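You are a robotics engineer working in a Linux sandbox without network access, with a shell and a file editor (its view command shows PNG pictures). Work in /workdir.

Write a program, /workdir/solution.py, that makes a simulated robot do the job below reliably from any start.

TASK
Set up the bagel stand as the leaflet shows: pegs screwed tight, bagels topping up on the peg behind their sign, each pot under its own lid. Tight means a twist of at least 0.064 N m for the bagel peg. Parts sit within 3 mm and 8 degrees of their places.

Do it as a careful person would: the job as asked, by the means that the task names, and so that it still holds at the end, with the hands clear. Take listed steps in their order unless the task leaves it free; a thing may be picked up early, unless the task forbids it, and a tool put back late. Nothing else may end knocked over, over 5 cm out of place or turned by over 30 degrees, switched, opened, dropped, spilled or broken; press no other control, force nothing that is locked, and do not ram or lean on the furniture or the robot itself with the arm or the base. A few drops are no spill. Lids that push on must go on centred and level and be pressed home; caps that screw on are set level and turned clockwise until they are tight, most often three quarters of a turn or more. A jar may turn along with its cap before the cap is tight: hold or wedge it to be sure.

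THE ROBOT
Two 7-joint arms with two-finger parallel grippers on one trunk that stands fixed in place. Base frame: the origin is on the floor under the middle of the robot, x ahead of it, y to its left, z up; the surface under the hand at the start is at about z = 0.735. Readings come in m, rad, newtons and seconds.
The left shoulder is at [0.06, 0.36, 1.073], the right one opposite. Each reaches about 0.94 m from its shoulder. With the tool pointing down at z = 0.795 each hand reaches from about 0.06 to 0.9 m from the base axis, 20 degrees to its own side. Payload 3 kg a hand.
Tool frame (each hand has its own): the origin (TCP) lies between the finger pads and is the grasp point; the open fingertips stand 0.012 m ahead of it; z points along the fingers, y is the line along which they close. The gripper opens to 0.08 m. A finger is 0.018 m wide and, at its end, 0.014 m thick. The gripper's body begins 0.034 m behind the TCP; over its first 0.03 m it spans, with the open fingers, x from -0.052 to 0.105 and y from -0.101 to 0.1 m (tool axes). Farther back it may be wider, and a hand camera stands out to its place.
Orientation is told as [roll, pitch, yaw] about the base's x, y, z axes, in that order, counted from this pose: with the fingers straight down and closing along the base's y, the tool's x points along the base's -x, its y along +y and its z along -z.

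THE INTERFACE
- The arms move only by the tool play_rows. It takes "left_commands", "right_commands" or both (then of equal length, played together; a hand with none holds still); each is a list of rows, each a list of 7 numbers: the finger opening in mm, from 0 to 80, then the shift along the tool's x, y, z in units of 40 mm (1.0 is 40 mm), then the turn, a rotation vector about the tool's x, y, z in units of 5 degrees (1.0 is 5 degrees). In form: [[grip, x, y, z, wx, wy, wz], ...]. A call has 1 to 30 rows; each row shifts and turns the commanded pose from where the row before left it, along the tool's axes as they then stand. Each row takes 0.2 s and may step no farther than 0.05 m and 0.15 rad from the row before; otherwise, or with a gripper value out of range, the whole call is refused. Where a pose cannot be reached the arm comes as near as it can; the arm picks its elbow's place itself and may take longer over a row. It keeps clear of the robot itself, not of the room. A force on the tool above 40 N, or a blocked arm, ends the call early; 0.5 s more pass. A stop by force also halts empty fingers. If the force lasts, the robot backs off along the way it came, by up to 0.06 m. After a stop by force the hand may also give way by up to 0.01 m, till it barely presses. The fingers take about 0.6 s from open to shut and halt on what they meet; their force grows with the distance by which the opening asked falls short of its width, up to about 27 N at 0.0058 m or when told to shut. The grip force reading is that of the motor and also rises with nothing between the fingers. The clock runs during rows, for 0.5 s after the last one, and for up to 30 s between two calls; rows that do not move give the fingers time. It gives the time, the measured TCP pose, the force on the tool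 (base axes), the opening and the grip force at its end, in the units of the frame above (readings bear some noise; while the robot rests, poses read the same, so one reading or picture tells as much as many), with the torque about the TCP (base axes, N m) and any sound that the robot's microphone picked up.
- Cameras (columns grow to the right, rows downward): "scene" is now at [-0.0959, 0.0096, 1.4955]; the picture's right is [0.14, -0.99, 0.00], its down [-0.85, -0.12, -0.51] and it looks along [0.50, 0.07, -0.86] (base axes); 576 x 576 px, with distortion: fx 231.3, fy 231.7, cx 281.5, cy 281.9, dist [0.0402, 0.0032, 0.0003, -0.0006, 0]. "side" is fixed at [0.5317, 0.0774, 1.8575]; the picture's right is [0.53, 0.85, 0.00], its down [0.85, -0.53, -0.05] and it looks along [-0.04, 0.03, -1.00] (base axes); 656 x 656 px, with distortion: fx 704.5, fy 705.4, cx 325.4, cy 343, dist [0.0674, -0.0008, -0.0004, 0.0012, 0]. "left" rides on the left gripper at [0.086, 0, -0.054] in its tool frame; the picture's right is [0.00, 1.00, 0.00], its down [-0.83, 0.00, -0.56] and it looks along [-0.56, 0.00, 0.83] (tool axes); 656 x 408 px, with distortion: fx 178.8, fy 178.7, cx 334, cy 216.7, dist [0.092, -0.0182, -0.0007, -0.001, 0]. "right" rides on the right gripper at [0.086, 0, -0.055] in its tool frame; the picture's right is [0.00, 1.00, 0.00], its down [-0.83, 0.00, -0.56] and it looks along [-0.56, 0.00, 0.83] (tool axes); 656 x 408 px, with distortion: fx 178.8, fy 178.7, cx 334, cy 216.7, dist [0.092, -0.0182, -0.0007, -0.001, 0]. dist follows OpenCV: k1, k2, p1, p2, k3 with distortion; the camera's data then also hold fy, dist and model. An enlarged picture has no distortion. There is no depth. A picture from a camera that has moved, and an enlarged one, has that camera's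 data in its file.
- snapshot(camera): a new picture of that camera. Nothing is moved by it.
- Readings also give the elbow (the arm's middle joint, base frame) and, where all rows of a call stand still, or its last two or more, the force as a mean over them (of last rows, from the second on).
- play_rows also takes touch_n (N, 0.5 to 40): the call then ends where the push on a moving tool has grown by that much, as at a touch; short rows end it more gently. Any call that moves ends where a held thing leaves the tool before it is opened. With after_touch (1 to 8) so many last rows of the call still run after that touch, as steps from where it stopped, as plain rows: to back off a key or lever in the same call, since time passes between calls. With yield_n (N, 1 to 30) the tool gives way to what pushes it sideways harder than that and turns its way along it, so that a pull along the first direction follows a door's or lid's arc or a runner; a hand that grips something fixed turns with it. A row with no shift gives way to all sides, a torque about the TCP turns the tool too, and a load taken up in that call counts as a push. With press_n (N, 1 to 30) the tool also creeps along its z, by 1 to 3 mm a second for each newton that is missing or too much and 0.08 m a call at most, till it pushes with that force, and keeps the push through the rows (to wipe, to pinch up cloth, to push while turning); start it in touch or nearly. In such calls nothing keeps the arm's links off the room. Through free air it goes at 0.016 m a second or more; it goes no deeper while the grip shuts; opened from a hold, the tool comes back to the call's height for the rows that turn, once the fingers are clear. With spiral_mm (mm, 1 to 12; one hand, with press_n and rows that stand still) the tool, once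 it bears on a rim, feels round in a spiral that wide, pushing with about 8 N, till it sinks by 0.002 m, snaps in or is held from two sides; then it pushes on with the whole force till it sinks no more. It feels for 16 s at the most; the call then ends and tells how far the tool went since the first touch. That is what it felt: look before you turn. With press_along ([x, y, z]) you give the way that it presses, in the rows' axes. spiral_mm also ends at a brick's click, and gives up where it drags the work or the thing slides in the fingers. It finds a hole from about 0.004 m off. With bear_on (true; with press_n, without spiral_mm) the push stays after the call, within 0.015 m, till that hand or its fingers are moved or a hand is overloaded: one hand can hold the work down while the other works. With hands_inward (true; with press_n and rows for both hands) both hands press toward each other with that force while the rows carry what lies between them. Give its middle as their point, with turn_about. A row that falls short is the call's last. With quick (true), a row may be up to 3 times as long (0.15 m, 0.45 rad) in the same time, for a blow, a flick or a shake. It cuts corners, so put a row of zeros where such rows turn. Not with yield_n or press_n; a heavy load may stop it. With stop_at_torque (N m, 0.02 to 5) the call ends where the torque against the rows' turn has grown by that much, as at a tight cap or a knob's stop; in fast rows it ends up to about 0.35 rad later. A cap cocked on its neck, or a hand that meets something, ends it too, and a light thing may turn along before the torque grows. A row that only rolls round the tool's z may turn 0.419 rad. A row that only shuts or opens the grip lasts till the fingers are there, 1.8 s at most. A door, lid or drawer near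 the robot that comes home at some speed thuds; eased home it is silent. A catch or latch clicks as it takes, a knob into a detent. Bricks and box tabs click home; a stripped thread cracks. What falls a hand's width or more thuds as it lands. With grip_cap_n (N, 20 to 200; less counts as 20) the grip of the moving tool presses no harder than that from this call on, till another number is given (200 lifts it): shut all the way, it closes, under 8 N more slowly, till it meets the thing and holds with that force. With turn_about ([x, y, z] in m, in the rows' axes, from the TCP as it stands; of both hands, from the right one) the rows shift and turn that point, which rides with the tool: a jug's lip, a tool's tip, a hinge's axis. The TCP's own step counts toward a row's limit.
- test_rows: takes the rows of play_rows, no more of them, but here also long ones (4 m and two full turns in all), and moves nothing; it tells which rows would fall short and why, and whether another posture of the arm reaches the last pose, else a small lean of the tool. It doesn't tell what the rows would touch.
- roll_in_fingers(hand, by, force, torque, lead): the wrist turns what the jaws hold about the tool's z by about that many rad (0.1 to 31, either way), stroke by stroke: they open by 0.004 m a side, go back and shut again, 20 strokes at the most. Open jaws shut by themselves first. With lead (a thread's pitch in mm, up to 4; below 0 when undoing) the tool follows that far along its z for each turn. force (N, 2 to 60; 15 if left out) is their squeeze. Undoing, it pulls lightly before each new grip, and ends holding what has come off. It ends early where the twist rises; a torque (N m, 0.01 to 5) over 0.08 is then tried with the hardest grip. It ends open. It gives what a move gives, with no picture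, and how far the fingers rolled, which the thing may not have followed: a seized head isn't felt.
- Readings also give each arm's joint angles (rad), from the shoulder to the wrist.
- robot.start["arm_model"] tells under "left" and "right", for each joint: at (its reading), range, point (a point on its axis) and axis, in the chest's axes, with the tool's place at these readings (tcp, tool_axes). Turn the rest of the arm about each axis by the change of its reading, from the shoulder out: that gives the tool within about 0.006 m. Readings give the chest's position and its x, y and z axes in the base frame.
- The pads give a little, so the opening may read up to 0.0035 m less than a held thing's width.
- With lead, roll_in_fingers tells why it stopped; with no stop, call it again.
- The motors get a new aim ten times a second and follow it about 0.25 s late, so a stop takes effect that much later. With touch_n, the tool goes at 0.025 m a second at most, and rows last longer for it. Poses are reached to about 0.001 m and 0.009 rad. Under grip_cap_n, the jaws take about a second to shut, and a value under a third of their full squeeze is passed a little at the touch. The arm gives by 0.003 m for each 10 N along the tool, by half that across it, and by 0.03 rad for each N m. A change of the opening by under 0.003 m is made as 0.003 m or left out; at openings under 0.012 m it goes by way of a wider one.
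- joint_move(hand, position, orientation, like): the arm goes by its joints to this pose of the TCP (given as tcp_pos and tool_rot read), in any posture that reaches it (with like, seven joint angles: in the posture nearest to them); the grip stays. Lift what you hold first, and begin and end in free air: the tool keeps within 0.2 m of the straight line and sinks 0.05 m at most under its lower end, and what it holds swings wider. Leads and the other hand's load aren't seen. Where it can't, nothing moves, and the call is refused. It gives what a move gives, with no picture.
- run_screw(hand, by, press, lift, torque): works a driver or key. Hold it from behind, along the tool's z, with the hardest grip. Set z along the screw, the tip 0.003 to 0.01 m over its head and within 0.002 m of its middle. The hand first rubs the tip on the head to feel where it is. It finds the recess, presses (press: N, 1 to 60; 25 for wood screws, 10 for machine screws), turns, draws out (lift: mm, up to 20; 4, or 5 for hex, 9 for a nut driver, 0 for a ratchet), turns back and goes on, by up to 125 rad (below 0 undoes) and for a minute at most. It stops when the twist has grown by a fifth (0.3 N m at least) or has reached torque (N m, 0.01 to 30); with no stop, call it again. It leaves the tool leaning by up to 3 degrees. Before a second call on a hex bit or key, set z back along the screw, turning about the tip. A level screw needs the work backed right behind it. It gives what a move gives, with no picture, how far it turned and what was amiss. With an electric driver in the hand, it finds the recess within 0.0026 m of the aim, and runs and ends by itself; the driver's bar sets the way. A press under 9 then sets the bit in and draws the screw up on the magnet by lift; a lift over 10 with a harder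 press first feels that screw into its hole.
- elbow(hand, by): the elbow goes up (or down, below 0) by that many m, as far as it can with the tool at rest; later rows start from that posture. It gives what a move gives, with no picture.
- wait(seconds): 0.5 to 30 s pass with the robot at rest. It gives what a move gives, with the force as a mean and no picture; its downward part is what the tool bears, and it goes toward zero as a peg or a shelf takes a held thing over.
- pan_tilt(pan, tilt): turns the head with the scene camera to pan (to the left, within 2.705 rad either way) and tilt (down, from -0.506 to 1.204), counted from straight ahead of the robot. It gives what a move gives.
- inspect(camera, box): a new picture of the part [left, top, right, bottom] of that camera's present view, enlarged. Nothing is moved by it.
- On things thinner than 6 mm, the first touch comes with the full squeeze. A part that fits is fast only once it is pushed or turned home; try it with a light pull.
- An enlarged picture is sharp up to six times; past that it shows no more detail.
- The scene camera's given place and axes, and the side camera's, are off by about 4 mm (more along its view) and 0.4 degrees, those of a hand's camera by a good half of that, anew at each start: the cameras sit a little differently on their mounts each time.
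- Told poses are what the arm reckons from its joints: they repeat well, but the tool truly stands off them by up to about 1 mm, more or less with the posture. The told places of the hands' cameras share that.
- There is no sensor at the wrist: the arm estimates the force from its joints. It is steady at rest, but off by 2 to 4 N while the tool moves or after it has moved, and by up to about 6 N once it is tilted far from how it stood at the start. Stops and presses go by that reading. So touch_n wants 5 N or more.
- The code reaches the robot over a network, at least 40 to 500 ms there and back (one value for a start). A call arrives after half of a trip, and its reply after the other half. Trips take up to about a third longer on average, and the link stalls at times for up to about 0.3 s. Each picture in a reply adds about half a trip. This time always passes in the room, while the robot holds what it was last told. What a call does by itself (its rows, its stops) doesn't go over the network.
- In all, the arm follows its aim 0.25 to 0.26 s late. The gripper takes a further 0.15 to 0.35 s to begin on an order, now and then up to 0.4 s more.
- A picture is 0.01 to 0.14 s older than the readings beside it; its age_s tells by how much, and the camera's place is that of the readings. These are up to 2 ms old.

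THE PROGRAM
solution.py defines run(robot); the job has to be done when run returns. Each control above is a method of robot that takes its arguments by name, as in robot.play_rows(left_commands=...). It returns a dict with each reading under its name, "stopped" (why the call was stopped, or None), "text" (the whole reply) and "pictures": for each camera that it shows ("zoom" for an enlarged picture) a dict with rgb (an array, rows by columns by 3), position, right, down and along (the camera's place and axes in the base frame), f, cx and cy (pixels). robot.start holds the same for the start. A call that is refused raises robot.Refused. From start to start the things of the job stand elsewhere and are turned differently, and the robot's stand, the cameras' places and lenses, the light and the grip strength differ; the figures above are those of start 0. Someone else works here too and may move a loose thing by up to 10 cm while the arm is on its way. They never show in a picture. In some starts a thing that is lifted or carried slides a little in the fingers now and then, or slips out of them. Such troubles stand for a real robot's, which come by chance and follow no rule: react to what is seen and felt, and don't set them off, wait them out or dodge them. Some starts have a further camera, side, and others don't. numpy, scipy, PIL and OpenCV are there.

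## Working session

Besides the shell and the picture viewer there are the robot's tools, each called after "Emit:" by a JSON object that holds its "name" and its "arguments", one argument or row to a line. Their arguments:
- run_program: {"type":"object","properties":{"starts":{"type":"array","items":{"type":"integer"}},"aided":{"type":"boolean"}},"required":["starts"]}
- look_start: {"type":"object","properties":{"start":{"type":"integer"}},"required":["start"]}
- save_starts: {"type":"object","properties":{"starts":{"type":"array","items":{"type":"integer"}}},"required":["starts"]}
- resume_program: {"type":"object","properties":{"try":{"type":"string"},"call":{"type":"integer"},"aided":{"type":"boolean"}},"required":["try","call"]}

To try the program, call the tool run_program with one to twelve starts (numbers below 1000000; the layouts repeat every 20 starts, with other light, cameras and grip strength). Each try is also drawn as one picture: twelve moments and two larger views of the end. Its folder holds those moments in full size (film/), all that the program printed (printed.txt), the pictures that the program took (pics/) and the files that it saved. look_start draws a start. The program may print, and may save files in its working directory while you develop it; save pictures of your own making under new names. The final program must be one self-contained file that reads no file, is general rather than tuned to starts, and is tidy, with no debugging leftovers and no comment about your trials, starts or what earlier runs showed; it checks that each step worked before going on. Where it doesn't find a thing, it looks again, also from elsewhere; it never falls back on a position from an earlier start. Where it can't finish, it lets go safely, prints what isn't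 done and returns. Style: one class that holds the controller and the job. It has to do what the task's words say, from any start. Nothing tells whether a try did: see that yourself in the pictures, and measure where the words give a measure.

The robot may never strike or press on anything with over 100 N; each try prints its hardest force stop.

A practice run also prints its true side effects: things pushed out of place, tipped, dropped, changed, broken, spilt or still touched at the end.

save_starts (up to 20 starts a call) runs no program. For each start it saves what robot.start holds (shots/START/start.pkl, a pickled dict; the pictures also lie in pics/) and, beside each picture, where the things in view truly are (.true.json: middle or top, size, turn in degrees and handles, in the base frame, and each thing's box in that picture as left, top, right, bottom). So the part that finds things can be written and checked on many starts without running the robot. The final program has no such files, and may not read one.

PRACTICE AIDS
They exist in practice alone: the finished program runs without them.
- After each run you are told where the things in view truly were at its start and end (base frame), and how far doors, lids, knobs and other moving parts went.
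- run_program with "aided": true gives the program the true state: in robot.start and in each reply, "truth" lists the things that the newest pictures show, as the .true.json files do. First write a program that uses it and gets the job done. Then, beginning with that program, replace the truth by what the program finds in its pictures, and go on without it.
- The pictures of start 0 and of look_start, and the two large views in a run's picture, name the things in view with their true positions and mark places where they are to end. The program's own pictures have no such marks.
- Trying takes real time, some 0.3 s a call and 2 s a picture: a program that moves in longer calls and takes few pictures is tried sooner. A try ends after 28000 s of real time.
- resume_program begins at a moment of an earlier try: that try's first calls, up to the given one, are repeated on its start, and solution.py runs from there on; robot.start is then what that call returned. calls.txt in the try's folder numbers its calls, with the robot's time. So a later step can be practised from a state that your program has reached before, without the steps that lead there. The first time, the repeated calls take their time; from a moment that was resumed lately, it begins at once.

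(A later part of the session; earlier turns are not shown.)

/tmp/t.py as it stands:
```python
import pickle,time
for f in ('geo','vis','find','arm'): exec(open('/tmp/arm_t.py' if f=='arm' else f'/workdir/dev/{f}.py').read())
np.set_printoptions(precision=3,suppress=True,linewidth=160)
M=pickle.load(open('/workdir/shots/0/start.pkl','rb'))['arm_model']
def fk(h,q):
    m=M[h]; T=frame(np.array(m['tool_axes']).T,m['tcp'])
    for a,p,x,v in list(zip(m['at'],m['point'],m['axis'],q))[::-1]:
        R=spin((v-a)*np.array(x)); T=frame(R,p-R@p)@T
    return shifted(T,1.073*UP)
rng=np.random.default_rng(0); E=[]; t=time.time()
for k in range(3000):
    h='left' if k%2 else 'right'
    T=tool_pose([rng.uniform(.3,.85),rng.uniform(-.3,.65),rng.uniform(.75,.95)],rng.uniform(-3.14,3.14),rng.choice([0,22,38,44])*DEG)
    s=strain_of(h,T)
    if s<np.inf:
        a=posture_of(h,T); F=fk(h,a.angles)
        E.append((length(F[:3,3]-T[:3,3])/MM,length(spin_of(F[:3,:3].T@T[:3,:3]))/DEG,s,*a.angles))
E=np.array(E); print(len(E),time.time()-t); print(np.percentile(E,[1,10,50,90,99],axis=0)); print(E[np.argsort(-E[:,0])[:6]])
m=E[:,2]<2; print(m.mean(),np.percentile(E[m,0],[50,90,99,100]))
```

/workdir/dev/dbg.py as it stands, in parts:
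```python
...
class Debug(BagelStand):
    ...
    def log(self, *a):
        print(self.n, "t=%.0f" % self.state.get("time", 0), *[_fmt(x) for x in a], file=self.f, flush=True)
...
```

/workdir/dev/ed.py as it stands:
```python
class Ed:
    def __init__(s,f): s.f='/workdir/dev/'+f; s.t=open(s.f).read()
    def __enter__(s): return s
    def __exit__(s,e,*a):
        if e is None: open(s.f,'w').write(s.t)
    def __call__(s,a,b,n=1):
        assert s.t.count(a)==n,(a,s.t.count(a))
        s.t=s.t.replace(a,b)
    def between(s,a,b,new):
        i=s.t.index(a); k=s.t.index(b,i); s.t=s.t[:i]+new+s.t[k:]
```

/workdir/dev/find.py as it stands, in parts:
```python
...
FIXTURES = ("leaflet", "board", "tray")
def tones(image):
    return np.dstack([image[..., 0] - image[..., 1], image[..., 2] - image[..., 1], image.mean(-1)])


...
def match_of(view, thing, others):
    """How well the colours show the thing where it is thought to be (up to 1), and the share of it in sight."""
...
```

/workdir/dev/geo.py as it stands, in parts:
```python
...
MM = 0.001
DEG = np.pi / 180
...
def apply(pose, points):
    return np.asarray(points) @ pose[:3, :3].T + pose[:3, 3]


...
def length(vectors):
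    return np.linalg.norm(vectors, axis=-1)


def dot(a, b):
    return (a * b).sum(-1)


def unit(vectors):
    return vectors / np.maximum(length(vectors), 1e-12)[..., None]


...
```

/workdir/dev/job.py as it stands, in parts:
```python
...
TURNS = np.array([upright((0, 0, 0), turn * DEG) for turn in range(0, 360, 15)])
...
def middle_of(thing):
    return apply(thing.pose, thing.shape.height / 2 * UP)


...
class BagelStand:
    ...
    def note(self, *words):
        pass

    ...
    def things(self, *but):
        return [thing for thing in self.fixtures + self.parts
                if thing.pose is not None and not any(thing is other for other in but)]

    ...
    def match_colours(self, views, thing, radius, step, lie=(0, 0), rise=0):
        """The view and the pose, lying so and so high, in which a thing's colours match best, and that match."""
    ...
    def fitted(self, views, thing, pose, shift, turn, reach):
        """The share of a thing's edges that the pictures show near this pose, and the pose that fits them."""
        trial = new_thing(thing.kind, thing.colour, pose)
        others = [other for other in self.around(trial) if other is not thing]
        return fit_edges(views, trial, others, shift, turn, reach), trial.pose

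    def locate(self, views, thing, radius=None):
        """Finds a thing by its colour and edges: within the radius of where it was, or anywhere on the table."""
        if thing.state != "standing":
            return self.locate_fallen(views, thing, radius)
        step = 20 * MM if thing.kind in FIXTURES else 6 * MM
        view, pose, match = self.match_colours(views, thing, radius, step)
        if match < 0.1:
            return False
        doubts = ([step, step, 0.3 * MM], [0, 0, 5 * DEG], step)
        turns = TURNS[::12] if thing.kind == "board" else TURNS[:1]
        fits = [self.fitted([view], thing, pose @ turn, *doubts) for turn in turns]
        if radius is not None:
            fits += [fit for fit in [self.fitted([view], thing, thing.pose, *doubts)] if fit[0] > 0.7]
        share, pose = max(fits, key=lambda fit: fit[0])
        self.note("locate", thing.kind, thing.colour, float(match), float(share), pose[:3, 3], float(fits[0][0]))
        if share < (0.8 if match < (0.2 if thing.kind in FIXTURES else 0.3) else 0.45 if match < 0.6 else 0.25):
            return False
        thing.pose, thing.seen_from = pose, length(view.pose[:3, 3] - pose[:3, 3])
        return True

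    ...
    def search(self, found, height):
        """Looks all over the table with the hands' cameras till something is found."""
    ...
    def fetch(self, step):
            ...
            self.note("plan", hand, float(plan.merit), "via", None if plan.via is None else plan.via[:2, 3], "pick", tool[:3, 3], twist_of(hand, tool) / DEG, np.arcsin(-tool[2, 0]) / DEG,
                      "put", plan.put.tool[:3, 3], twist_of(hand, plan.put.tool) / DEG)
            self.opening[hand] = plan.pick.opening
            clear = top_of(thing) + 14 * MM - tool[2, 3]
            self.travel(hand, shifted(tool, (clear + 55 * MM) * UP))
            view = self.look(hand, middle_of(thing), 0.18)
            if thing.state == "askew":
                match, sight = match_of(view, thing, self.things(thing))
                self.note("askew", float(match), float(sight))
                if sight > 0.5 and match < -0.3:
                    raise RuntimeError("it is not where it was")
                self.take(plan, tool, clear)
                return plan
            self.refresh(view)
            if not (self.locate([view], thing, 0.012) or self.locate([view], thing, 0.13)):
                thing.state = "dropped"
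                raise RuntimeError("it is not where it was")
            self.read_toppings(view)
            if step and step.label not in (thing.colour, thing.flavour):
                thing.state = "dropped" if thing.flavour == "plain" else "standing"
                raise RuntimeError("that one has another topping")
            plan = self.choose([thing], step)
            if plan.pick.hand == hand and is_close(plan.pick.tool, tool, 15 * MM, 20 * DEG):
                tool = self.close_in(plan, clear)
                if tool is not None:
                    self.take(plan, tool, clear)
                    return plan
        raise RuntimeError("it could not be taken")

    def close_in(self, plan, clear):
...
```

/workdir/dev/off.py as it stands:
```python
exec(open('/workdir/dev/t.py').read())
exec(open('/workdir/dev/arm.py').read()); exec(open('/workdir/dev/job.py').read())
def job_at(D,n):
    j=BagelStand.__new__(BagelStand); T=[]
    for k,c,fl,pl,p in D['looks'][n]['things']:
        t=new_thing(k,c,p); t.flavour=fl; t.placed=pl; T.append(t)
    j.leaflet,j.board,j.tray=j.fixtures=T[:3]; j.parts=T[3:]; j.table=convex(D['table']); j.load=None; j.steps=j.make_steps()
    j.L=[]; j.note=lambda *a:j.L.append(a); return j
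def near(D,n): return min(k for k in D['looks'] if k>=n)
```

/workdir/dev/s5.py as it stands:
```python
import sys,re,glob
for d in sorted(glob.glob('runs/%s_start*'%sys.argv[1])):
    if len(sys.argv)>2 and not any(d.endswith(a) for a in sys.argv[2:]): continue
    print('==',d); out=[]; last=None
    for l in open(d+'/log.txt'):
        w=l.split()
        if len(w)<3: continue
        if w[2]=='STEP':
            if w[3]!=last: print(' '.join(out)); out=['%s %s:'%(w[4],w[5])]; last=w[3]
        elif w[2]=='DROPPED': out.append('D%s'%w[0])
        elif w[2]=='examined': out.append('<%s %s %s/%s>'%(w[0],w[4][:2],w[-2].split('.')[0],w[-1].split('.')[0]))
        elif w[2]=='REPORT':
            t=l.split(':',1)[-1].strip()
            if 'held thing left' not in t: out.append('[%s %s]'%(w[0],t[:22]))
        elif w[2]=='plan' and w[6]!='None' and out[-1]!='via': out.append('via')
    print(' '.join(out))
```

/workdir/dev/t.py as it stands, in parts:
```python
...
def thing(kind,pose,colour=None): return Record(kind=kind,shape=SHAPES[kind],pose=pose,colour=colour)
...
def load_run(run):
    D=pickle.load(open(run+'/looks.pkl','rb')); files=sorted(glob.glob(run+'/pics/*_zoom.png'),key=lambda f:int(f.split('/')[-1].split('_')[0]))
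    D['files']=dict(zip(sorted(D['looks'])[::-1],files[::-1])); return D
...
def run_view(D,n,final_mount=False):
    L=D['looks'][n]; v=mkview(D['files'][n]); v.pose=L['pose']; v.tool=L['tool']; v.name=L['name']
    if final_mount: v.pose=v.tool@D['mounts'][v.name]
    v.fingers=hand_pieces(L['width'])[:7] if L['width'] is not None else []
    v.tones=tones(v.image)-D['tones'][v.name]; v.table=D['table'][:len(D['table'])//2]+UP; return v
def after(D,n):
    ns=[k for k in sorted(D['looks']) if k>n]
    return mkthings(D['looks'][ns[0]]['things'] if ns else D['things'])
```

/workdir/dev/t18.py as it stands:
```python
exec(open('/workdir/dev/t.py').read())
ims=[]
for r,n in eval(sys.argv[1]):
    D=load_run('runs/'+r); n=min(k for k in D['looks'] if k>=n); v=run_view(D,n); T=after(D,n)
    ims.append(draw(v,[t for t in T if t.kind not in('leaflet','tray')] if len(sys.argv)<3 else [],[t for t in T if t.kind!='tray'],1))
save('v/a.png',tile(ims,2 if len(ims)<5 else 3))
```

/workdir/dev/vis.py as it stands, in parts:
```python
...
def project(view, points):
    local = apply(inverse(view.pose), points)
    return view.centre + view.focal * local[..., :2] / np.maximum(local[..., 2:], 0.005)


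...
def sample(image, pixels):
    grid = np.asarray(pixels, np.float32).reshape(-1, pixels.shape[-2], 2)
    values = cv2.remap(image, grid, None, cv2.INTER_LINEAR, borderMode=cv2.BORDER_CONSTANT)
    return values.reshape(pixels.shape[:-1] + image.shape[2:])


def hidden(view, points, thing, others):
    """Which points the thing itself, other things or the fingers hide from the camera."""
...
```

Emit:
{"name": "run_program", "arguments": {
  "starts": [110,111,112,113,114,115]
}}

```text
start 110: the program ran to its end; ended at 2293 s after 1071 calls; force stops 0; side effects: none; picture: runs/029_start110/film.png
truly, at the start (base frame, m): bagel board middle [0.664, 0.143, 0.751], turned 173.0 degrees; sesame bagel middle [0.671, 0.469, 0.752], turned -100.0 degrees; sesame bagel middle [0.599, 0.57, 0.752], turned -30.0 degrees; sesame bagel middle [0.743, 0.368, 0.752], turned 40.0 degrees; sesame sign middle [0.745, -0.185, 0.752], turned 144.0 degrees; poppy bagel middle [0.773, 0.541, 0.752], turned -75.0 degrees; poppy bagel middle [0.584, 0.484, 0.752], turned -5.0 degrees; poppy bagel middle [0.657, 0.382, 0.752], turned 65.0 degrees; poppy sign middle [0.818, -0.16, 0.752], turned -116.0 degrees; onion bagel middle [0.57, 0.397, 0.752], turned -50.0 degrees; onion bagel middle [0.686, 0.556, 0.752], turned 20.0 degrees; onion bagel middle [0.758, 0.455, 0.752], turned 90.0 degrees; onion sign middle [0.699, -0.1, 0.752], turned 35.0 degrees; blue spread pot middle [0.601, -0.22, 0.752], turned -83.0 degrees; blue pot lid middle [0.564, -0.063, 0.748], turned 50.0 degrees; green spread pot middle [0.667, -0.031, 0.752], turned -112.0 degrees
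truly, at the end (base frame, m): bagel board middle [0.665, 0.143, 0.751], turned 173.0 degrees; sesame bagel middle [0.671, 0.469, 0.752], turned -100.0 degrees; sesame bagel middle [0.758, 0.077, 0.782], turned -81.0 degrees; sesame bagel middle [0.685, 0.295, 0.745], turned 78.0 degrees; sesame sign middle [0.765, 0.136, 0.77], turned 174.0 degrees; poppy bagel middle [0.773, 0.541, 0.752], turned -75.0 degrees; poppy bagel middle [0.658, 0.089, 0.782], turned 68.0 degrees; poppy bagel middle [0.657, 0.382, 0.752], turned 65.0 degrees; poppy sign middle [0.665, 0.148, 0.77], turned 173.0 degrees; onion bagel middle [0.57, 0.397, 0.752], turned -50.0 degrees; onion bagel middle [0.686, 0.556, 0.752], turned 20.0 degrees; onion bagel middle [0.758, 0.455, 0.752], turned 90.0 degrees; onion sign middle [0.571, 0.152, 0.777], turned -5.0 degrees; blue spread pot middle [0.722, 0.196, 0.77], turned -170.0 degrees; blue pot lid middle [0.722, 0.196, 0.794], turned 67.0 degrees; green spread pot middle [0.667, -0.035, 0.752], turned -114.0 degrees
not done: onion sign

start 111: the program ran to its end; ended at 1962 s after 952 calls; force stops 0; side effects: none; picture: runs/029_start111/film.png
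truly, at the start (base frame, m): bagel board middle [0.699, 0.239, 0.751], turned 81.0 degrees; sesame bagel middle [0.626, 0.594, 0.752], turned -106.0 degrees; sesame bagel middle [0.566, 0.704, 0.752], turned -36.0 degrees; sesame bagel middle [0.685, 0.485, 0.752], turned 34.0 degrees; sesame sign middle [0.692, -0.053, 0.752], turned -65.0 degrees; poppy bagel middle [0.735, 0.654, 0.752], turned -81.0 degrees; poppy bagel middle [0.541, 0.619, 0.752], turned -11.0 degrees; poppy bagel middle [0.601, 0.51, 0.752], turned 59.0 degrees; poppy sign middle [0.687, -0.145, 0.752], turned -110.0 degrees; onion bagel middle [0.516, 0.535, 0.752], turned -56.0 degrees; onion bagel middle [0.65, 0.679, 0.752], turned 14.0 degrees; onion bagel middle [0.71, 0.57, 0.752], turned 84.0 degrees; onion sign middle [0.704, 0.027, 0.752], turned -105.0 degrees; blue spread pot middle [0.593, -0.085, 0.752], turned -76.0 degrees; blue pot lid middle [0.61, 0.0, 0.748], turned 64.0 degrees; green spread pot middle [0.519, 0.13, 0.752], turned 75.0 degrees
truly, at the end (base frame, m): bagel board middle [0.698, 0.238, 0.751], turned 82.0 degrees; sesame bagel middle [0.629, 0.147, 0.782], turned 160.0 degrees; sesame bagel middle [0.566, 0.704, 0.752], turned -36.0 degrees; sesame bagel middle [0.685, 0.485, 0.752], turned 34.0 degrees; sesame sign middle [0.689, 0.138, 0.77], turned 81.0 degrees; poppy bagel middle [0.735, 0.654, 0.752], turned -81.0 degrees; poppy bagel middle [0.608, -0.221, 0.745], turned 118.0 degrees; poppy bagel middle [0.644, 0.246, 0.782], turned 110.0 degrees; poppy sign middle [0.703, 0.237, 0.77], turned -99.0 degrees; onion bagel middle [0.516, 0.535, 0.752], turned -56.0 degrees; onion bagel middle [0.65, 0.679, 0.752], turned 14.0 degrees; onion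 bagel middle [0.71, 0.57, 0.752], turned 84.0 degrees; onion sign middle [0.717, 0.336, 0.77], turned -99.0 degrees; blue spread pot middle [0.751, 0.179, 0.77], turned -57.0 degrees; blue pot lid middle [0.751, 0.18, 0.794], turned 90.0 degrees; green spread pot middle [0.519, 0.13, 0.752], turned 75.0 degrees
the bagel stand is set up

start 112: the program ran to its end; ended at 1660 s after 762 calls; force stops 0; side effects: none; picture: runs/029_start112/film.png
truly, at the start (base frame, m): bagel board middle [0.575, 0.225, 0.751], turned -177.0 degrees; sesame bagel middle [0.533, 0.517, 0.752], turned -81.0 degrees; sesame bagel middle [0.433, 0.591, 0.752], turned -11.0 degrees; sesame bagel middle [0.633, 0.444, 0.752], turned 59.0 degrees; sesame sign middle [0.551, -0.085, 0.752], turned -91.0 degrees; poppy bagel middle [0.607, 0.618, 0.752], turned -56.0 degrees; poppy bagel middle [0.446, 0.504, 0.752], turned 14.0 degrees; poppy bagel middle [0.546, 0.43, 0.752], turned 84.0 degrees; poppy sign middle [0.459, -0.249, 0.752], turned -80.0 degrees; onion bagel middle [0.459, 0.417, 0.752], turned -31.0 degrees; onion bagel middle [0.52, 0.604, 0.752], turned 39.0 degrees; onion bagel middle [0.62, 0.531, 0.752], turned 109.0 degrees; onion sign middle [0.554, 0.027, 0.752], turned -131.0 degrees; blue spread pot middle [0.516, -0.161, 0.752], turned -70.0 degrees; blue pot lid middle [0.462, -0.087, 0.748], turned -88.0 degrees; green spread pot middle [0.49, -0.012, 0.752], turned -92.0 degrees
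truly, at the end (base frame, m): bagel board middle [0.574, 0.224, 0.751], turned -177.0 degrees; sesame bagel middle [0.533, 0.517, 0.752], turned -81.0 degrees; sesame bagel middle [0.433, 0.591, 0.752], turned -11.0 degrees; sesame bagel middle [0.678, 0.176, 0.782], turned 50.0 degrees; sesame sign middle [0.674, 0.234, 0.77], turned 2.0 degrees; poppy bagel middle [0.672, -0.015, 0.745], turned -120.0 degrees; poppy bagel middle [0.446, 0.504, 0.752], turned 14.0 degrees; poppy bagel middle [0.573, 0.17, 0.782], turned 36.0 degrees; poppy sign middle [0.573, 0.229, 0.77], turned 2.0 degrees; onion bagel middle [0.459, 0.417, 0.752], turned -31.0 degrees; onion bagel middle [0.52, 0.604, 0.752], turned 39.0 degrees; onion bagel middle [0.62, 0.531, 0.752], turned 109.0 degrees; onion sign middle [0.473, 0.225, 0.77], turned -177.0 degrees; blue spread pot middle [0.622, 0.286, 0.77], turned -37.0 degrees; blue pot lid middle [0.622, 0.286, 0.794], turned -5.0 degrees; green spread pot middle [0.49, -0.012, 0.752], turned -92.0 degrees
the bagel stand is set up

start 113: the program ran to its end; ended at 2536 s after 1145 calls; force stops 0; side effects: none; picture: runs/029_start113/film.png
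truly, at the start (base frame, m): bagel board middle [0.599, 0.226, 0.751], turned 170.0 degrees; sesame bagel middle [0.612, 0.532, 0.752], turned -88.0 degrees; sesame bagel middle [0.521, 0.617, 0.752], turned -18.0 degrees; sesame bagel middle [0.703, 0.447, 0.752], turned 52.0 degrees; sesame sign middle [0.732, 0.045, 0.752], turned -81.0 degrees; poppy bagel middle [0.697, 0.622, 0.752], turned -63.0 degrees; poppy bagel middle [0.524, 0.529, 0.752], turned 7.0 degrees; poppy bagel middle [0.615, 0.444, 0.752], turned 77.0 degrees; poppy sign middle [0.704, -0.175, 0.752], turned -135.0 degrees; onion bagel middle [0.527, 0.441, 0.752], turned -38.0 degrees; onion bagel middle [0.609, 0.62, 0.752], turned 32.0 degrees; onion bagel middle [0.7, 0.534, 0.752], turned 102.0 degrees; onion sign middle [0.632, 0.024, 0.752], turned -96.0 degrees; blue spread pot middle [0.544, -0.051, 0.752], turned -97.0 degrees; blue pot lid middle [0.46, 0.036, 0.748], turned -66.0 degrees; green spread pot middle [0.58, 0.027, 0.752], turned -81.0 degrees
truly, at the end (base frame, m): bagel board middle [0.599, 0.225, 0.751], turned 170.0 degrees; sesame bagel middle [0.691, 0.153, 0.782], turned 51.0 degrees; sesame bagel middle [0.521, 0.617, 0.752], turned -18.0 degrees; sesame bagel middle [0.703, 0.447, 0.752], turned 52.0 degrees; sesame sign middle [0.699, 0.212, 0.77], turned 169.0 degrees; poppy bagel middle [0.697, 0.622, 0.752], turned -63.0 degrees; poppy bagel middle [0.588, 0.174, 0.782], turned -166.0 degrees; poppy bagel middle [0.615, 0.444, 0.752], turned 77.0 degrees; poppy sign middle [0.601, 0.231, 0.77], turned 170.0 degrees; onion bagel middle [0.527, 0.441, 0.752], turned -38.0 degrees; onion bagel middle [0.609, 0.62, 0.752], turned 32.0 degrees; onion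 bagel middle [0.7, 0.534, 0.752], turned 102.0 degrees; onion sign middle [0.502, 0.248, 0.77], turned 170.0 degrees; blue spread pot middle [0.66, 0.275, 0.77], turned -49.0 degrees; blue pot lid middle [0.661, 0.275, 0.794], turned -44.0 degrees; green spread pot middle [0.58, 0.027, 0.752], turned -81.0 degrees
the bagel stand is set up

start 114: the program ran to its end; ended at 1842 s after 844 calls; force stops 0; side effects: none; picture: runs/029_start114/film.png
truly, at the start (base frame, m): bagel board middle [0.476, 0.163, 0.751], turned 169.0 degrees; sesame bagel middle [0.476, 0.497, 0.752], turned -113.0 degrees; sesame bagel middle [0.429, 0.612, 0.752], turned -43.0 degrees; sesame bagel middle [0.523, 0.381, 0.752], turned 27.0 degrees; sesame sign middle [0.512, -0.07, 0.752], turned -85.0 degrees; poppy bagel middle [0.591, 0.544, 0.752], turned -88.0 degrees; poppy bagel middle [0.395, 0.531, 0.752], turned -18.0 degrees; poppy bagel middle [0.442, 0.416, 0.752], turned 52.0 degrees; poppy sign middle [0.506, -0.19, 0.752], turned -86.0 degrees; onion bagel middle [0.36, 0.45, 0.752], turned -63.0 degrees; onion bagel middle [0.51, 0.578, 0.752], turned 7.0 degrees; onion bagel middle [0.557, 0.463, 0.752], turned 77.0 degrees; onion sign middle [0.413, 0.013, 0.752], turned -1.0 degrees; blue spread pot middle [0.428, -0.123, 0.752], turned -108.0 degrees; blue pot lid middle [0.313, -0.028, 0.748], turned 16.0 degrees; green spread pot middle [0.415, -0.034, 0.752], turned -97.0 degrees
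truly, at the end (base frame, m): bagel board middle [0.477, 0.162, 0.751], turned 169.0 degrees; sesame bagel middle [0.476, 0.497, 0.752], turned -113.0 degrees; sesame bagel middle [0.429, 0.612, 0.752], turned -43.0 degrees; sesame bagel middle [0.566, 0.09, 0.782], turned -43.0 degrees; sesame sign middle [0.575, 0.149, 0.77], turned 169.0 degrees; poppy bagel middle [0.465, 0.107, 0.782], turned 102.0 degrees; poppy bagel middle [0.395, 0.531, 0.752], turned -18.0 degrees; poppy bagel middle [0.441, 0.416, 0.752], turned 52.0 degrees; poppy sign middle [0.478, 0.167, 0.77], turned 169.0 degrees; onion bagel middle [0.36, 0.45, 0.752], turned -63.0 degrees; onion bagel middle [0.51, 0.578, 0.752], turned 7.0 degrees; onion bagel middle [0.557, 0.462, 0.752], turned 77.0 degrees; onion sign middle [0.379, 0.186, 0.77], turned -11.0 degrees; blue spread pot middle [0.538, 0.212, 0.77], turned -73.0 degrees; blue pot lid middle [0.434, 0.195, 0.773], turned -22.0 degrees; green spread pot middle [0.415, -0.034, 0.752], turned -97.0 degrees
not done: blue lid

start 115: the program ran to its end; ended at 1940 s after 950 calls; force stops 0; side effects: none; picture: runs/029_start115/film.png
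truly, at the start (base frame, m): bagel board middle [0.554, 0.146, 0.751], turned -153.0 degrees; sesame bagel middle [0.575, 0.51, 0.752], turned -104.0 degrees; sesame bagel middle [0.512, 0.616, 0.752], turned -34.0 degrees; sesame bagel middle [0.639, 0.403, 0.752], turned 36.0 degrees; sesame sign middle [0.593, -0.147, 0.752], turned -76.0 degrees; poppy bagel middle [0.682, 0.573, 0.752], turned -79.0 degrees; poppy bagel middle [0.49, 0.531, 0.752], turned -9.0 degrees; poppy bagel middle [0.554, 0.424, 0.752], turned 61.0 degrees; poppy sign middle [0.572, -0.258, 0.752], turned -73.0 degrees; onion bagel middle [0.468, 0.446, 0.752], turned -54.0 degrees; onion bagel middle [0.597, 0.595, 0.752], turned 16.0 degrees; onion bagel middle [0.661, 0.488, 0.752], turned 86.0 degrees; onion sign middle [0.581, -0.053, 0.752], turned 83.0 degrees; blue spread pot middle [0.523, -0.161, 0.752], turned -90.0 degrees; blue pot lid middle [0.413, -0.056, 0.748], turned -9.0 degrees; green spread pot middle [0.523, -0.078, 0.752], turned -136.0 degrees
truly, at the end (base frame, m): bagel board middle [0.554, 0.146, 0.751], turned -153.0 degrees; sesame bagel middle [0.575, 0.51, 0.752], turned -104.0 degrees; sesame bagel middle [0.668, 0.143, 0.782], turned -36.0 degrees; sesame bagel middle [0.686, -0.003, 0.745], turned -8.0 degrees; sesame sign middle [0.64, 0.196, 0.77], turned 27.0 degrees; poppy bagel middle [0.579, 0.095, 0.782], turned 172.0 degrees; poppy bagel middle [0.49, 0.531, 0.752], turned -9.0 degrees; poppy bagel middle [0.554, 0.424, 0.752], turned 61.0 degrees; poppy sign middle [0.552, 0.15, 0.77], turned 27.0 degrees; onion bagel middle [0.468, 0.446, 0.752], turned -54.0 degrees; onion bagel middle [0.597, 0.595, 0.752], turned 16.0 degrees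; onion bagel middle [0.661, 0.488, 0.752], turned 86.0 degrees; onion sign middle [0.596, -0.058, 0.74], turned 82.0 degrees; blue spread pot middle [0.572, 0.222, 0.77], turned 31.0 degrees; blue pot lid middle [0.412, 0.206, 0.759], turned -175.0 degrees; green spread pot middle [0.523, -0.078, 0.752], turned -136.0 degrees
not done: onion sign, blue lid
```

```bash
cd /workdir; python dev/s5.py 029 | cut -c1-420
```

```text
== runs/029_start110

beech peg: via D60 <71 as 0/33> <89 st 1/1>
beech peg: D136 <147 st 1/-2> [160 it slid in the fingers]
beech peg: via D229 <243 as 100/0> <267 as 99/1> <287 st 0/-2> [296 the fingers met someth]
sesame bagel: D350 <361 st 5/-1>
poppy bagel: D415 <426 as 29/2> <447 st 5/-1>
sesame sign: via D529 [539 it does not sit in its] <545 as 90/2> via <567 as 90/1> <589 st 0/0>
poppy sign: D629 [639 it does not sit in its] [648 it is not where it was] [668 it is not where it was] [677 it is not where it was] <731 as 90/-1> <753 st 8/-8>
onion sign: D812 [822 it does not sit in its] <828 st 0/0> [833 it is not where it was] <840 st 0/2> [845 it is not where it was] <852 st 0/2> [857 it is not where it was] <906 st 0/0> [911 it is not where it was] <918 st 0/0> [922 it is not where it was] <929 st 0/0> [934 it is not where it was] <941 st 0/2> [945 it is not where it was]
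blue pot: D960 <971 st 2/-2> via
blue lid: D1033 <1044 st 1/8> [1071 onion sign]
== runs/029_start111

beech peg: D39 <50 st 0/-0>
beech peg: D98 <109 as 74/-1> <128 st 1/-3>
beech peg: via D197 <208 as 99/3> <232 st 0/-0> via
sesame bagel: D304 <315 as 178/2> via <338 as 177/0> <364 st 4/-0>
poppy bagel: D420 <431 as 16/0> <455 st 4/-0>
sesame sign: D498 <509 as 180/1> via <530 as 180/-1> <556 as 90/-7> <582 st 1/2>
poppy sign: D640 <651 as 90/4> via <672 as 91/0> <695 st 2/1>
onion sign: D754 <766 st 0/1>
blue pot: D843 <855 st 1/1>
blue lid: D892 [902 it does not sit in its] <908 as 10/22> <926 st 0/1> [952 952 t=1962 REPORT the ]
== runs/029_start112

beech peg: D48 <59 st 0/-1>
beech peg: D104 <115 st 0/-1>
beech peg: D164 <175 st 0/-3>
sesame bagel: D232 <243 st 8/-4>
poppy bagel: D305 <316 as 1/20> <344 st 3/-0> [349 that one has another t]
sesame sign: D400 [411 it does not sit in its] <417 as 13/-6> <435 st 1/2>
poppy sign: D473 <484 st 1/8>
onion sign: D527 <538 st 1/2> via
blue pot: D602 <613 st 1/4> [617 it is not where it was] <624 st 0/0> [632 it is not where it was] <639 st 0/0>
blue lid: D684 <695 as 180/0> [704 the fingers met someth] <712 as 177/0> <735 st 0/6> [762 762 t=1660 REPORT the ]
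== runs/029_start113

beech peg: D44 <55 as 105/0> via [60 the fingers met someth] <67 as 118/-0> <92 st 0/-2>
beech peg: D138 <149 st 0/-2>
beech peg: via D210 <221 as 100/-0> via <239 as 99/5> <260 st 1/-1>
sesame bagel: D311 [322 it does not sit in its] <328 as 179/2> <362 st 5/-1>
poppy bagel: D406 <417 st 1/0>
sesame sign: [484 it could not be taken] [522 it could not be taken] [560 it could not be taken] [598 it could not be taken] via [648 it is not where it was] <655 as 90/2> via <673 as 90/-2> <696 st 2/2> D712 <726 as 90/1> <752 st 1/1>
poppy sign: D792 [802 it does not sit in its] <808 st 0/8>
onion sign: D847 <858 as 90/1> <881 st 0/1>
blue pot: D921 <932 st 0/0> [969 it could not be taken] [1007 it could not be taken] [1026 it is not where it was] <1066 st 0/1>
blue lid: D1108 <1119 st 0/0> [1145 1145 t=2536 REPORT the]
== runs/029_start114

beech peg: D41 <52 as 108/14> via <69 as 99/3> <88 st 8/-1>
beech peg: D132 <143 st 1/-1>
beech peg: D187 <198 st 1/-1>
sesame bagel: D250 <261 as 40/2> <285 st 4/-0>
poppy bagel: D350 <361 st 2/0>
sesame sign: D403 <414 st 1/2>
poppy sign: D452 [462 it does not sit in its] <468 as 85/-2> via <490 as 90/-5> <514 st 2/2>
onion sign: D569 [579 it does not sit in its] <586 as 89/0> via <608 as 90/-1> <632 st 0/1> [647 it slid in the fingers]
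blue pot: D689
blue lid: D713 <727 as 138/2> [730 no hand can bring it t] <737 as 138/9> [737 no hand can bring it t] <744 as 138/1> [744 no hand can bring it t] [787 it is not where it was] [802 it is not where it was] <831 as 138/2> [834 no hand can bring it t] <841 as 138/0> [841 no hand can bring it t] [844 blue lid]
== runs/029_start115

beech peg: D44 <55 st 1/-2>
beech peg: D101 <112 st 1/-1>
beech peg: D160 <171 as 99/-9> via <189 as 99/-1> <210 st 1/-3>
sesame bagel: D259 <270 as 4/5> <301 st 3/-0>
poppy bagel: D356 <367 as 8/2> <393 st 2/0>
sesame sign: D438 <449 st 0/0>
poppy sign: D487 [497 it does not sit in its] <503 as 90/-2> via <524 as 90/-1> <547 st 0/-1>
onion sign: [589 it is not where it was] <596 as 90/-5> [604 it is not where it was] <611 as 90/-1> [617 it is not where it was] <624 as 90/-1> [630 it is not where it was] <670 as 90/-1> [676 it is not where it was] <683 as 90/1> [689 it is not where it was] <696 as 90/1> [702 it is not where it was] <709 as 90/0> [714 it is not where it was]
blue pot: D732 <743 as 90/2> via <765 as 90/-1> <789 st 0/3>
blue lid: D825 [839 it is not where it was] [852 it is not where it was] [866 it is not where it was] [905 it is not where it was] [919 it is not where it was] [933 it is not where it was] [947 it is not where it was] [950 onion sign, blue lid]
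```

```bash
cd /workdir; awk '$1>=446 && $1<=470' runs/029_start113/log.txt | grep -v "joints" | cut -c1-170 | head -30; echo ...; awk '$1>=598 && $1<=650' runs/029_start113/log.txt | grep -v "joints\|locate" | cut -c1-170| head -12; echo ...; awk '$1>=932 && $1<=950' runs/029_start113/log.txt | grep -v "joints" | cut -c1-170 | head -16
```

```text
449 t=1200 seated False [0.0571 -0.0343 0.6745] [1.1 0.6 -1]
452 t=1203 board 1 [-0.0905 -0.1935 0.0939] 0.0227
452 t=1203 placed poppy bagel 0.636 1 0 [-0.2587 -0.4128 0.6777] [-0.2463 0.3391 -0.0069]
452 t=1203 STEP 5 sesame sign
454 t=1203 plan left -2.5 via None pick [0.7357 0.0583 0.7682] 37.6 12 put [0.6985 0.2121 0.7862] -59.8
456 t=1211 locate sign sesame 0.645 0.265 [0.7395 0.0529 0.735] 0.265
456 t=1211 locate sign onion 0.531 0.943 [0.6317 0.0234 0.7349] 0.712
456 t=1211 locate sign sesame 0.682 0.487 [0.7396 0.0479 0.735] 0.487
458 t=1211 plan left -11.8 via None pick [0.7402 0.048 0.7682] -107 12 put [0.6985 0.2121 0.7862] -59.8
460 t=1220 locate lid blue 0.375 0.68 [0.4555 0.0369 0.735] 0.68
460 t=1220 locate lid green 0.283 0.704 [0.4405 -0.0401 0.7351] 0.704
460 t=1220 locate sign sesame 0.813 0.735 [0.7528 0.0492 0.7349] 0.735
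460 t=1220 locate lid green 0.282 0.704 [0.4406 -0.0401 0.7351] 0.704
460 t=1220 locate sign sesame 0.81 0.724 [0.7528 0.0492 0.7349] 0.724
462 t=1220 plan left -8.58 via None pick [0.7522 0.0491 0.7731] 88.2 12 put [0.6985 0.2121 0.7912] -59.6
465 t=1231 locate sign sesame 0.828 0.714 [0.74 0.0464 0.7349] 0.714
465 t=1231 locate sign sesame 0.824 0.724 [0.7401 0.0464 0.7349] 0.714
469 t=1235 locate sign sesame 0.295 0.218 [0.7428 0.0466 0.735] 0.218
470 t=1237 plan left -8.62 via None pick [0.7394 0.0462 0.7681] 89.7 12 put [0.6985 0.2121 0.7862] -59.8
...
598 t=1373 REPORT sesame sign: it could not be taken
603 t=1386 elbowed [-0.6 -0.5 -0.3 2.4 -0.2 1.3 -0.8] 0.0529 [0.1 0.9 0.5]
614 t=1406 calibrated left 0.961
616 t=1413 elbowed [-0.6 -0.5 -0.3 2.4 -0.2 1.3 -0.8] 0.0541 [3.1 -0.6 2.6]
621 t=1426 elbowed [0.7 0.9 0.2 1.2 -0.2 1 -0.9] 0.0226 [0.1775 0.1413 -0.5]
624 t=1431 calibrated right 0.968
624 t=1431 STEP 5 sesame sign
627 t=1445 elbowed [-0.7 -0.8 -0 2.5 -0 1.4 -0.7] 0.00648 [0.2 0.8 0.4]
629 t=1445 plan left -9.06 via [0.7351 -0.0001] pick [0.7366 0.0475 0.767] -11.4 -1.36e-11 put [0.7351 -0.0001 0.767] -76.9
634 t=1454 plan left -2.6 via None pick [0.7457 0.0486 0.7682] 49.4 12 put [0.6988 0.2119 0.7862] -60
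638 t=1460 plan left -8.47 via [0.7351 -0.0001] pick [0.7398 0.0493 0.7671] -13 -3.43e-11 put [0.7351 -0.0001 0.767] -16.9
642 t=1467 plan left -2.61 via None pick [0.7458 0.0473 0.7682] 50.3 12 put [0.6988 0.2119 0.7862] -60
...
932 t=2106 fallen pot 3 1.28 0.749 0 0 [0.6327 0.1443 0.777] [-0 0 1]
932 t=2106 fallen pot 3 1.31 0.847 1 0 [0.6325 0.1445 0.7779] [-0.0061 0.0016 1]
932 t=2106 fallen pot 3 0.28 0.329 0 0 [0.6611 0.1499 0.784] [-0.967 -0.2547 0]
932 t=2106 fallen pot 3 0.479 0.385 1 0 [0.6524 0.1514 0.7795] [-0.866 -0.2538 0.4308]
932 t=2106 fallen pot 3 1.28 0.744 0 0 [0.6327 0.1443 0.777] [-0 -0 1]
932 t=2106 fallen pot 3 1.29 0.842 1 0 [0.6325 0.1445 0.7779] [-0.0064 0.001 1]
932 t=2106 fallen pot 3 0.251 0.368 1 0.027 [0.6244 0.1586 0.8024] [-0.2441 0.1665 0.9553]
932 t=2106 fallen pot 3 0.408 0.405 0 0 [0.6319 0.1466 0.784] [-0.7404 0.6722 -0]
932 t=2106 fallen pot 3 0.343 0.448 1 0 [0.6341 0.1464 0.7781] [-0.6755 0.7321 -0.0882]
932 t=2106 fallen pot 3 0.0252 0.383 1 0.027 [0.6389 0.1579 0.8142] [-0.7709 0.6303 0.0921]
932 t=2106 fallen pot 3 0.71 0.646 0 0 [0.6327 0.1446 0.777] [-0 -0 -1]
932 t=2106 fallen pot 3 0.507 0.598 1 0 [0.633 0.1457 0.7766] [-0.187 -0.0014 -0.9824]
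932 t=2106 fallen pot 3 1.27 0.723 0 0 [0.6327 0.1442 0.777] [-0 -0 1]
932 t=2106 fallen pot 3 1.31 0.85 1 0 [0.6325 0.1445 0.7778] [-0.0058 0.0012 1]
932 t=2106 fallen pot 3 -0.0977 0.263 1 0.027 [0.6202 0.1386 0.8056] [-0.1177 -0.1037 0.9876]
932 t=2106 fallen pot 3 0.454 0.363 0 0 [0.6345 0.148 0.784] [-0.8386 -0.5448 0]
```

```bash
cd /workdir; sed -i 's/^save(.v\/a.png.,tile(ims,2 if len(ims)<5 else 3))/M=tile(ims,2 if len(ims)<5 else 3); save("v\/a.png",cv2.resize(M,None,fx=min(1,1500\/M.shape[1]),fy=min(1,1500\/M.shape[1]),interpolation=cv2.INTER_AREA))/' dev/t18.py; python dev/t18.py "[('029_start113',452),('029_start113',455),('029_start113',938),('029_start113',941),('029_start110',832),('029_start115',602)]"
```

```text
(no output)
```

View /workdir/v/a.png

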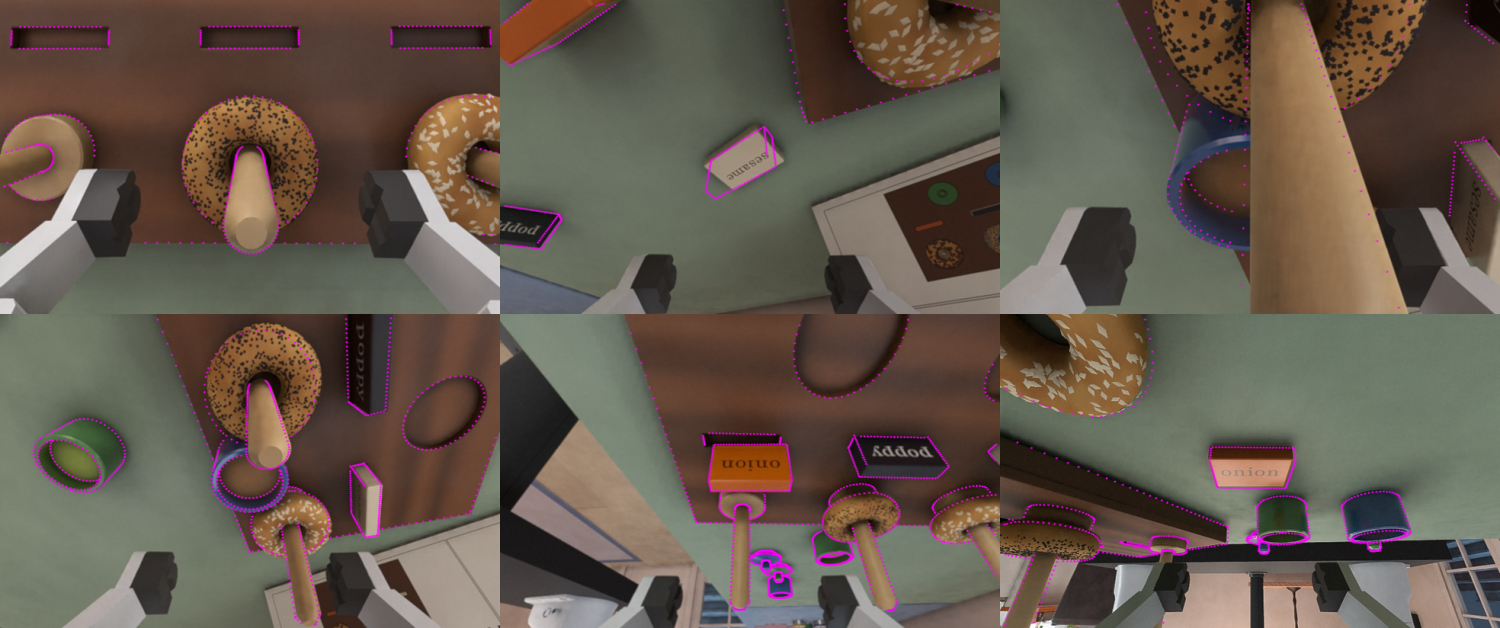

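```bash
cd /workdir; awk '$1>=828 && $1<=846' runs/029_start110/log.txt | grep -v "joints\|fallen" | cut -c1-150 | head -12; echo ...; awk '$1>=826 && $1<=840' runs/029_start115/log.txt | grep -v "joints" | cut -c1-150| tail -7; python dev/t18.py "[('029_start115',831),('029_start115',835),('029_start115',838),('029_start114',720),('029_start114',724),('029_start114',727)]"
```

```text
828 t=1776 examined sign standing [] 3.74 [0.5705 0.1523 0.778] 0.829 0.754
828 t=1776 locate sign onion 0.132 0.774 [0.5705 0.1517 0.76] 0.565
830 t=1776 plan left -8.38 via None pick [0.5706 0.1536 0.7937] -73.7 22 put [0.5656 0.1612 0.7867] -76.5
832 t=1790 elbowed [-0.1 0.4 0.5 2.3 0.5 0.5 -1.8] 0.0481 [0.1492 -0.4061 0.2]
833 t=1790 locate pot green 0.388 0.492 [0.6682 -0.0313 0.7349] 0.492
833 t=1790 REPORT onion sign: it is not where it was
834 t=1792 STEP 7 onion sign
840 t=1804 examined sign standing [] 4.32 [0.5708 0.152 0.777] 0 2.55e-07
840 t=1804 locate sign onion 0.132 0.8 [0.5706 0.1518 0.76] 0.565
842 t=1804 plan left -8.41 via None pick [0.5707 0.1529 0.7938] -73.7 22 put [0.5656 0.1612 0.7867] -76.5
844 t=1819 elbowed [-0 0.4 0.4 2.3 0.5 0.5 -1.8] 0.0398 [-0.3359 -0.8426 -0.2039]
845 t=1819 locate pot green 0.418 0.542 [0.6679 -0.0308 0.7349] 0.542
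...
839 t=1725 fallen lid 3 1.1 0.602 1 0 [0.4233 0.2097 0.7557] [0.936 0.2757 0.2189]
839 t=1725 fallen lid 3 0.145 0.331 1 0.027 [0.4348 0.2253 0.7852] [0.9173 0.2209 0.3312]
839 t=1725 fallen lid 3 1.29 0.619 0 0 [0.4152 0.1999 0.7484] [0.2953 -0.6004 -0.7431]
839 t=1725 fallen lid 3 0.974 0.424 1 0 [0.4154 0.2015 0.7446] [0.3259 -0.4028 -0.8553]
839 t=1725 fallen lid 3 0.342 0.323 1 0.027 [0.426 0.214 0.7616] [0.4803 -0.2072 -0.8523]
839 t=1725 REPORT blue lid: it is not where it was
840 t=1727 STEP 9 blue lid
```

View /workdir/v/a.png

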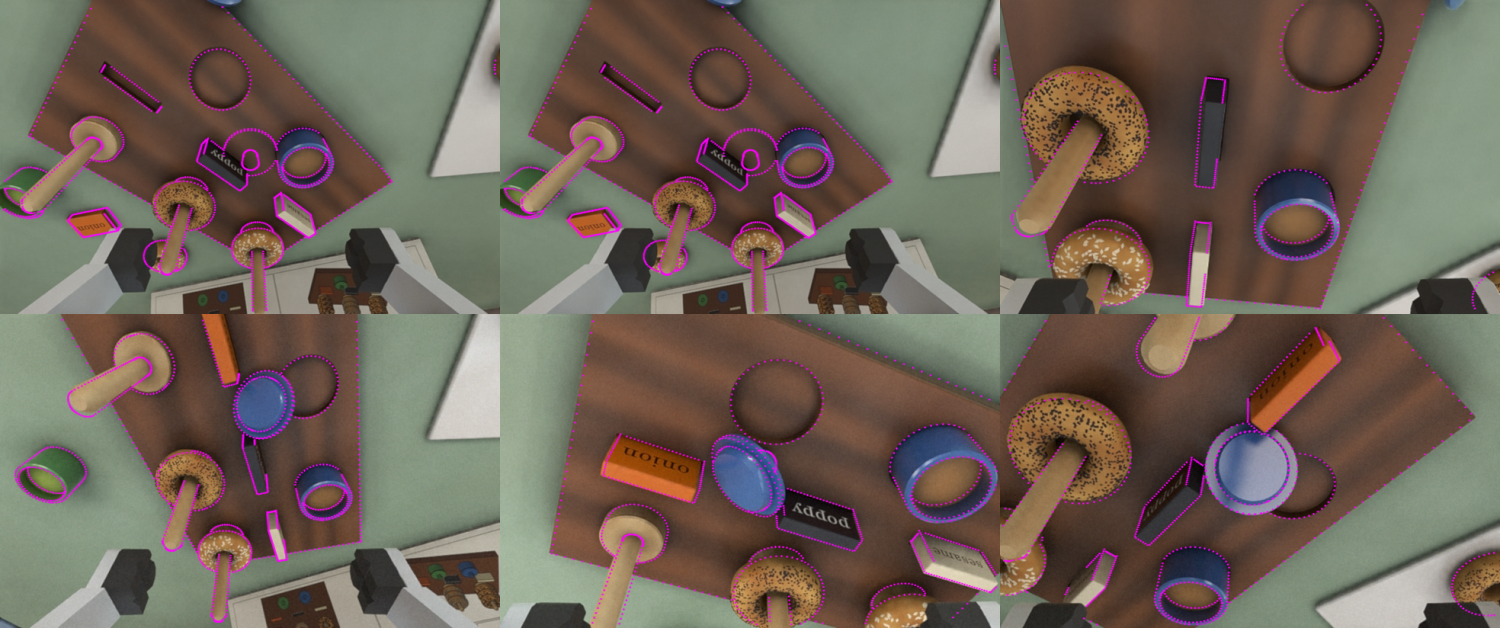

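```bash
cd /workdir/dev; python - <<'E'
from ed import Ed
with Ed('job.py') as rep:
    rep.between('''        view, pose, match = self.match_colours(views, thing, radius, step)
        if match < 0.1:''','''        thing.pose, thing.seen_from = pose''','''        view, pose, match = self.match_colours(views, thing, radius, step)
        doubts = ([step, step, 0.3 * MM], [0, 0, 5 * DEG], step)
        turns = TURNS[::12] if thing.kind == "board" else TURNS[:1]
        fits = [self.fitted([view], thing, pose @ turn, *doubts) for turn in turns if match > 0.1]
        self.note("locate", thing.kind, thing.colour, float(match), *[float(fit[0]) for fit in fits])
        least = 0.8 if match < (0.2 if thing.kind in FIXTURES else 0.3) else 0.45 if match < 0.6 else 0.25
        fits = [fit for fit in fits if fit[0] > least]
        if radius is not None and view is not None:
            fits += [fit for fit in [self.fitted([view], thing, thing.pose, *doubts)] if fit[0] > 0.7]
        if not fits:
            return False
        pose = max(fits, key=lambda fit: fit[0])[1]
        self.note("located", float(max(fit[0] for fit in fits)), pose[:3, 3])
''')
    rep('''                self.note("askew", float(match), float(sight))
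                if sight > 0.5 and match < -0.3:
''','''                share = self.fitted([view], thing, thing.pose, [2 * MM] * 3, [2 * DEG] * 3, 4 * MM)[0]
                self.note("askew", float(match), float(sight), float(share))
                if sight > 0.5 and match < -0.3 and share < 0.5:
''')
    rep('''        raise RuntimeError("it could not be taken")
''','''        thing.state = "dropped"
        raise RuntimeError("it could not be taken")
''')
E
python clean.py; cd ..; cat > dev/t45.py <<'E'
exec(open('/workdir/dev/off.py').read())
import warnings; warnings.simplefilter('ignore')
for r,n,kind,col in (('029_start110',833,'sign','onion'),('029_start110',845,'sign','onion'),('029_start115',603,'sign','onion')):
    D=load_run('runs/'+r); n=near(D,n); j=job_at(D,n); v=run_view(D,n); t=[t for t in j.parts if t.kind==kind and t.colour==col][0]
    print(match_of(v,t,j.things(t)),j.fitted([v],t,t.pose,[2*MM]*3,[2*DEG]*3,4*MM)[0], j.locate([v],t,0.012),j.L)
    p=project(v,middle_of(t)).astype(int); print(v.tones[p[1]-8:p[1]+9:8,p[0]])
E
python dev/t45.py
```

```text
1593 lines
(np.float64(-0.18884944100747095), np.float64(0.9302090985976949)) 0.97 True [('locate', 'sign', 'onion', 0.0), ('located', 0.88, array([0.57 , 0.152, 0.76 ]))]
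[[ 0.815 -1.282 -1.008]
 [ 0.815 -1.226 -0.973]
 [ 0.767 -1.404 -0.676]]
(np.float64(-0.268090701034175), np.float64(0.9222596304836223)) 0.94 True [('locate', 'sign', 'onion', 0.0), ('located', 0.81, array([0.57 , 0.152, 0.76 ]))]
[[ 0.865 -1.231 -1.078]
 [ 0.818 -1.278 -0.948]
 [ 0.775 -1.472 -0.655]]
(np.float64(-0.43538868485616045), np.float64(1.0)) 0.9897959183673469 True [('locate', 'sign', 'onion', 0.0), ('located', 0.7551020408163265, array([ 0.582, -0.052,  0.74 ]))]
[[ 0.419 -0.076  0.265]
 [ 0.378 -0.033  0.277]
 [ 0.334 -0.011  0.293]]
```

```bash
cd /workdir; cat > dev/t46.py <<'E'
exec(open('/workdir/dev/off.py').read())
import warnings,collections; warnings.simplefilter('ignore')
G=collections.defaultdict(list); S=collections.defaultdict(list)
for run in sorted(glob.glob('runs/02[89]*')):
    D=load_run(run); N=sorted(D['looks']); done=set()
    for l in open(run+'/log.txt'):
        w=l.split()
        if len(w)>6 and w[2]=='locate' and w[3] in('sign','pot','lid','peg','bagel') and float(w[6])>0.8:
            n=max(m for m in N if m<=int(w[0])); key=(w[3],w[4],D['looks'][n]['name']=='scene'); G[key].append(float(w[5]))
            if float(w[5])<0.3 and (n,key) not in done and w[3]!='bagel':
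                done.add((n,key)); v=run_view(D,n); p=np.array(re.search(r'\[(.*?)\]',l).group(1).split(),float)
                t=min([t for t in after(D,n) if t.kind==w[3] and t.colour==w[4]],key=lambda t:length(t.pose[:3,3]-p))
                if length(t.pose[:3,3]-p)>0.003: continue
                q=apply(t.pose,t.shape.faces[t.shape.spots]); ok=(dot(unit(v.pose[:3,3]-q),t.shape.normals[t.shape.spots]@t.pose[:3,:3].T)>0.4)&(t.shape.paints[t.shape.spots]==0); ok[ok]=~hidden(v,q[ok],t,[])
                S[key].append((run[-3:],float(w[5]),np.median(sample(v.tones,project(v,q[ok])[None])[0],0).round(2)))
for k in sorted(G): print(k,len(G[k]),np.percentile(G[k],[0,5,50]).round(2),' '.join('%s:%.2f%s'%s for s in S[k][:5]))
E
python dev/t46.py
```

```text
('bagel', 'dough', False) 171 [0.46 0.7  0.91] 
('bagel', 'dough', True) 3 [0.76 0.77 0.78] 
('lid', 'blue', False) 59 [0.16 0.53 0.96] 139:0.16[ 0.07  0.27 -0.09]
('lid', 'blue', True) 14 [0.97 0.97 0.98] 
('lid', 'green', False) 43 [0.11 0.37 0.81] 141:0.11[-0.05 -0.12 -0.12]
('lid', 'green', True) 10 [0.73 0.75 0.8 ] 
('peg', 'beech', False) 229 [0.52 0.73 0.86] 
('peg', 'beech', True) 53 [0.44 0.54 0.72] 
('pot', 'blue', False) 82 [0.12 0.26 0.46] 112:0.30[-0.06  0.44 -0.43] 112:0.22[ 0.26 -0.01 -0.33] 112:0.25[ 0.07  0.37 -0.5 ]
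('pot', 'green', False) 42 [0.18 0.23 0.47] 133:0.23[-0.13 -0.16 -0.92] 110:0.25[-0.14 -0.12  0.02]
('sign', 'onion', False) 144 [0.14 0.26 0.64] 135:0.26[ 0.63 -0.45 -0.82] 137:0.17[ 0.64 -0.35 -0.28] 138:0.26[ 0.65 -0.38 -0.38] 140:0.29[ 0.67 -0.44 -0.2 ] 110:0.21[ 0.67 -0.41 -0.27]
('sign', 'onion', True) 15 [0.61 0.62 0.74] 
('sign', 'poppy', False) 86 [0.12 0.41 0.8 ] 140:0.30[ 0.1   0.17 -0.72] 113:0.12[ 0.41 -0.02 -1.49]
('sign', 'poppy', True) 12 [0.56 0.57 0.79] 
('sign', 'sesame', False) 85 [0.4  0.54 0.88] 
('sign', 'sesame', True) 15 [0.67 0.71 0.93] 
```

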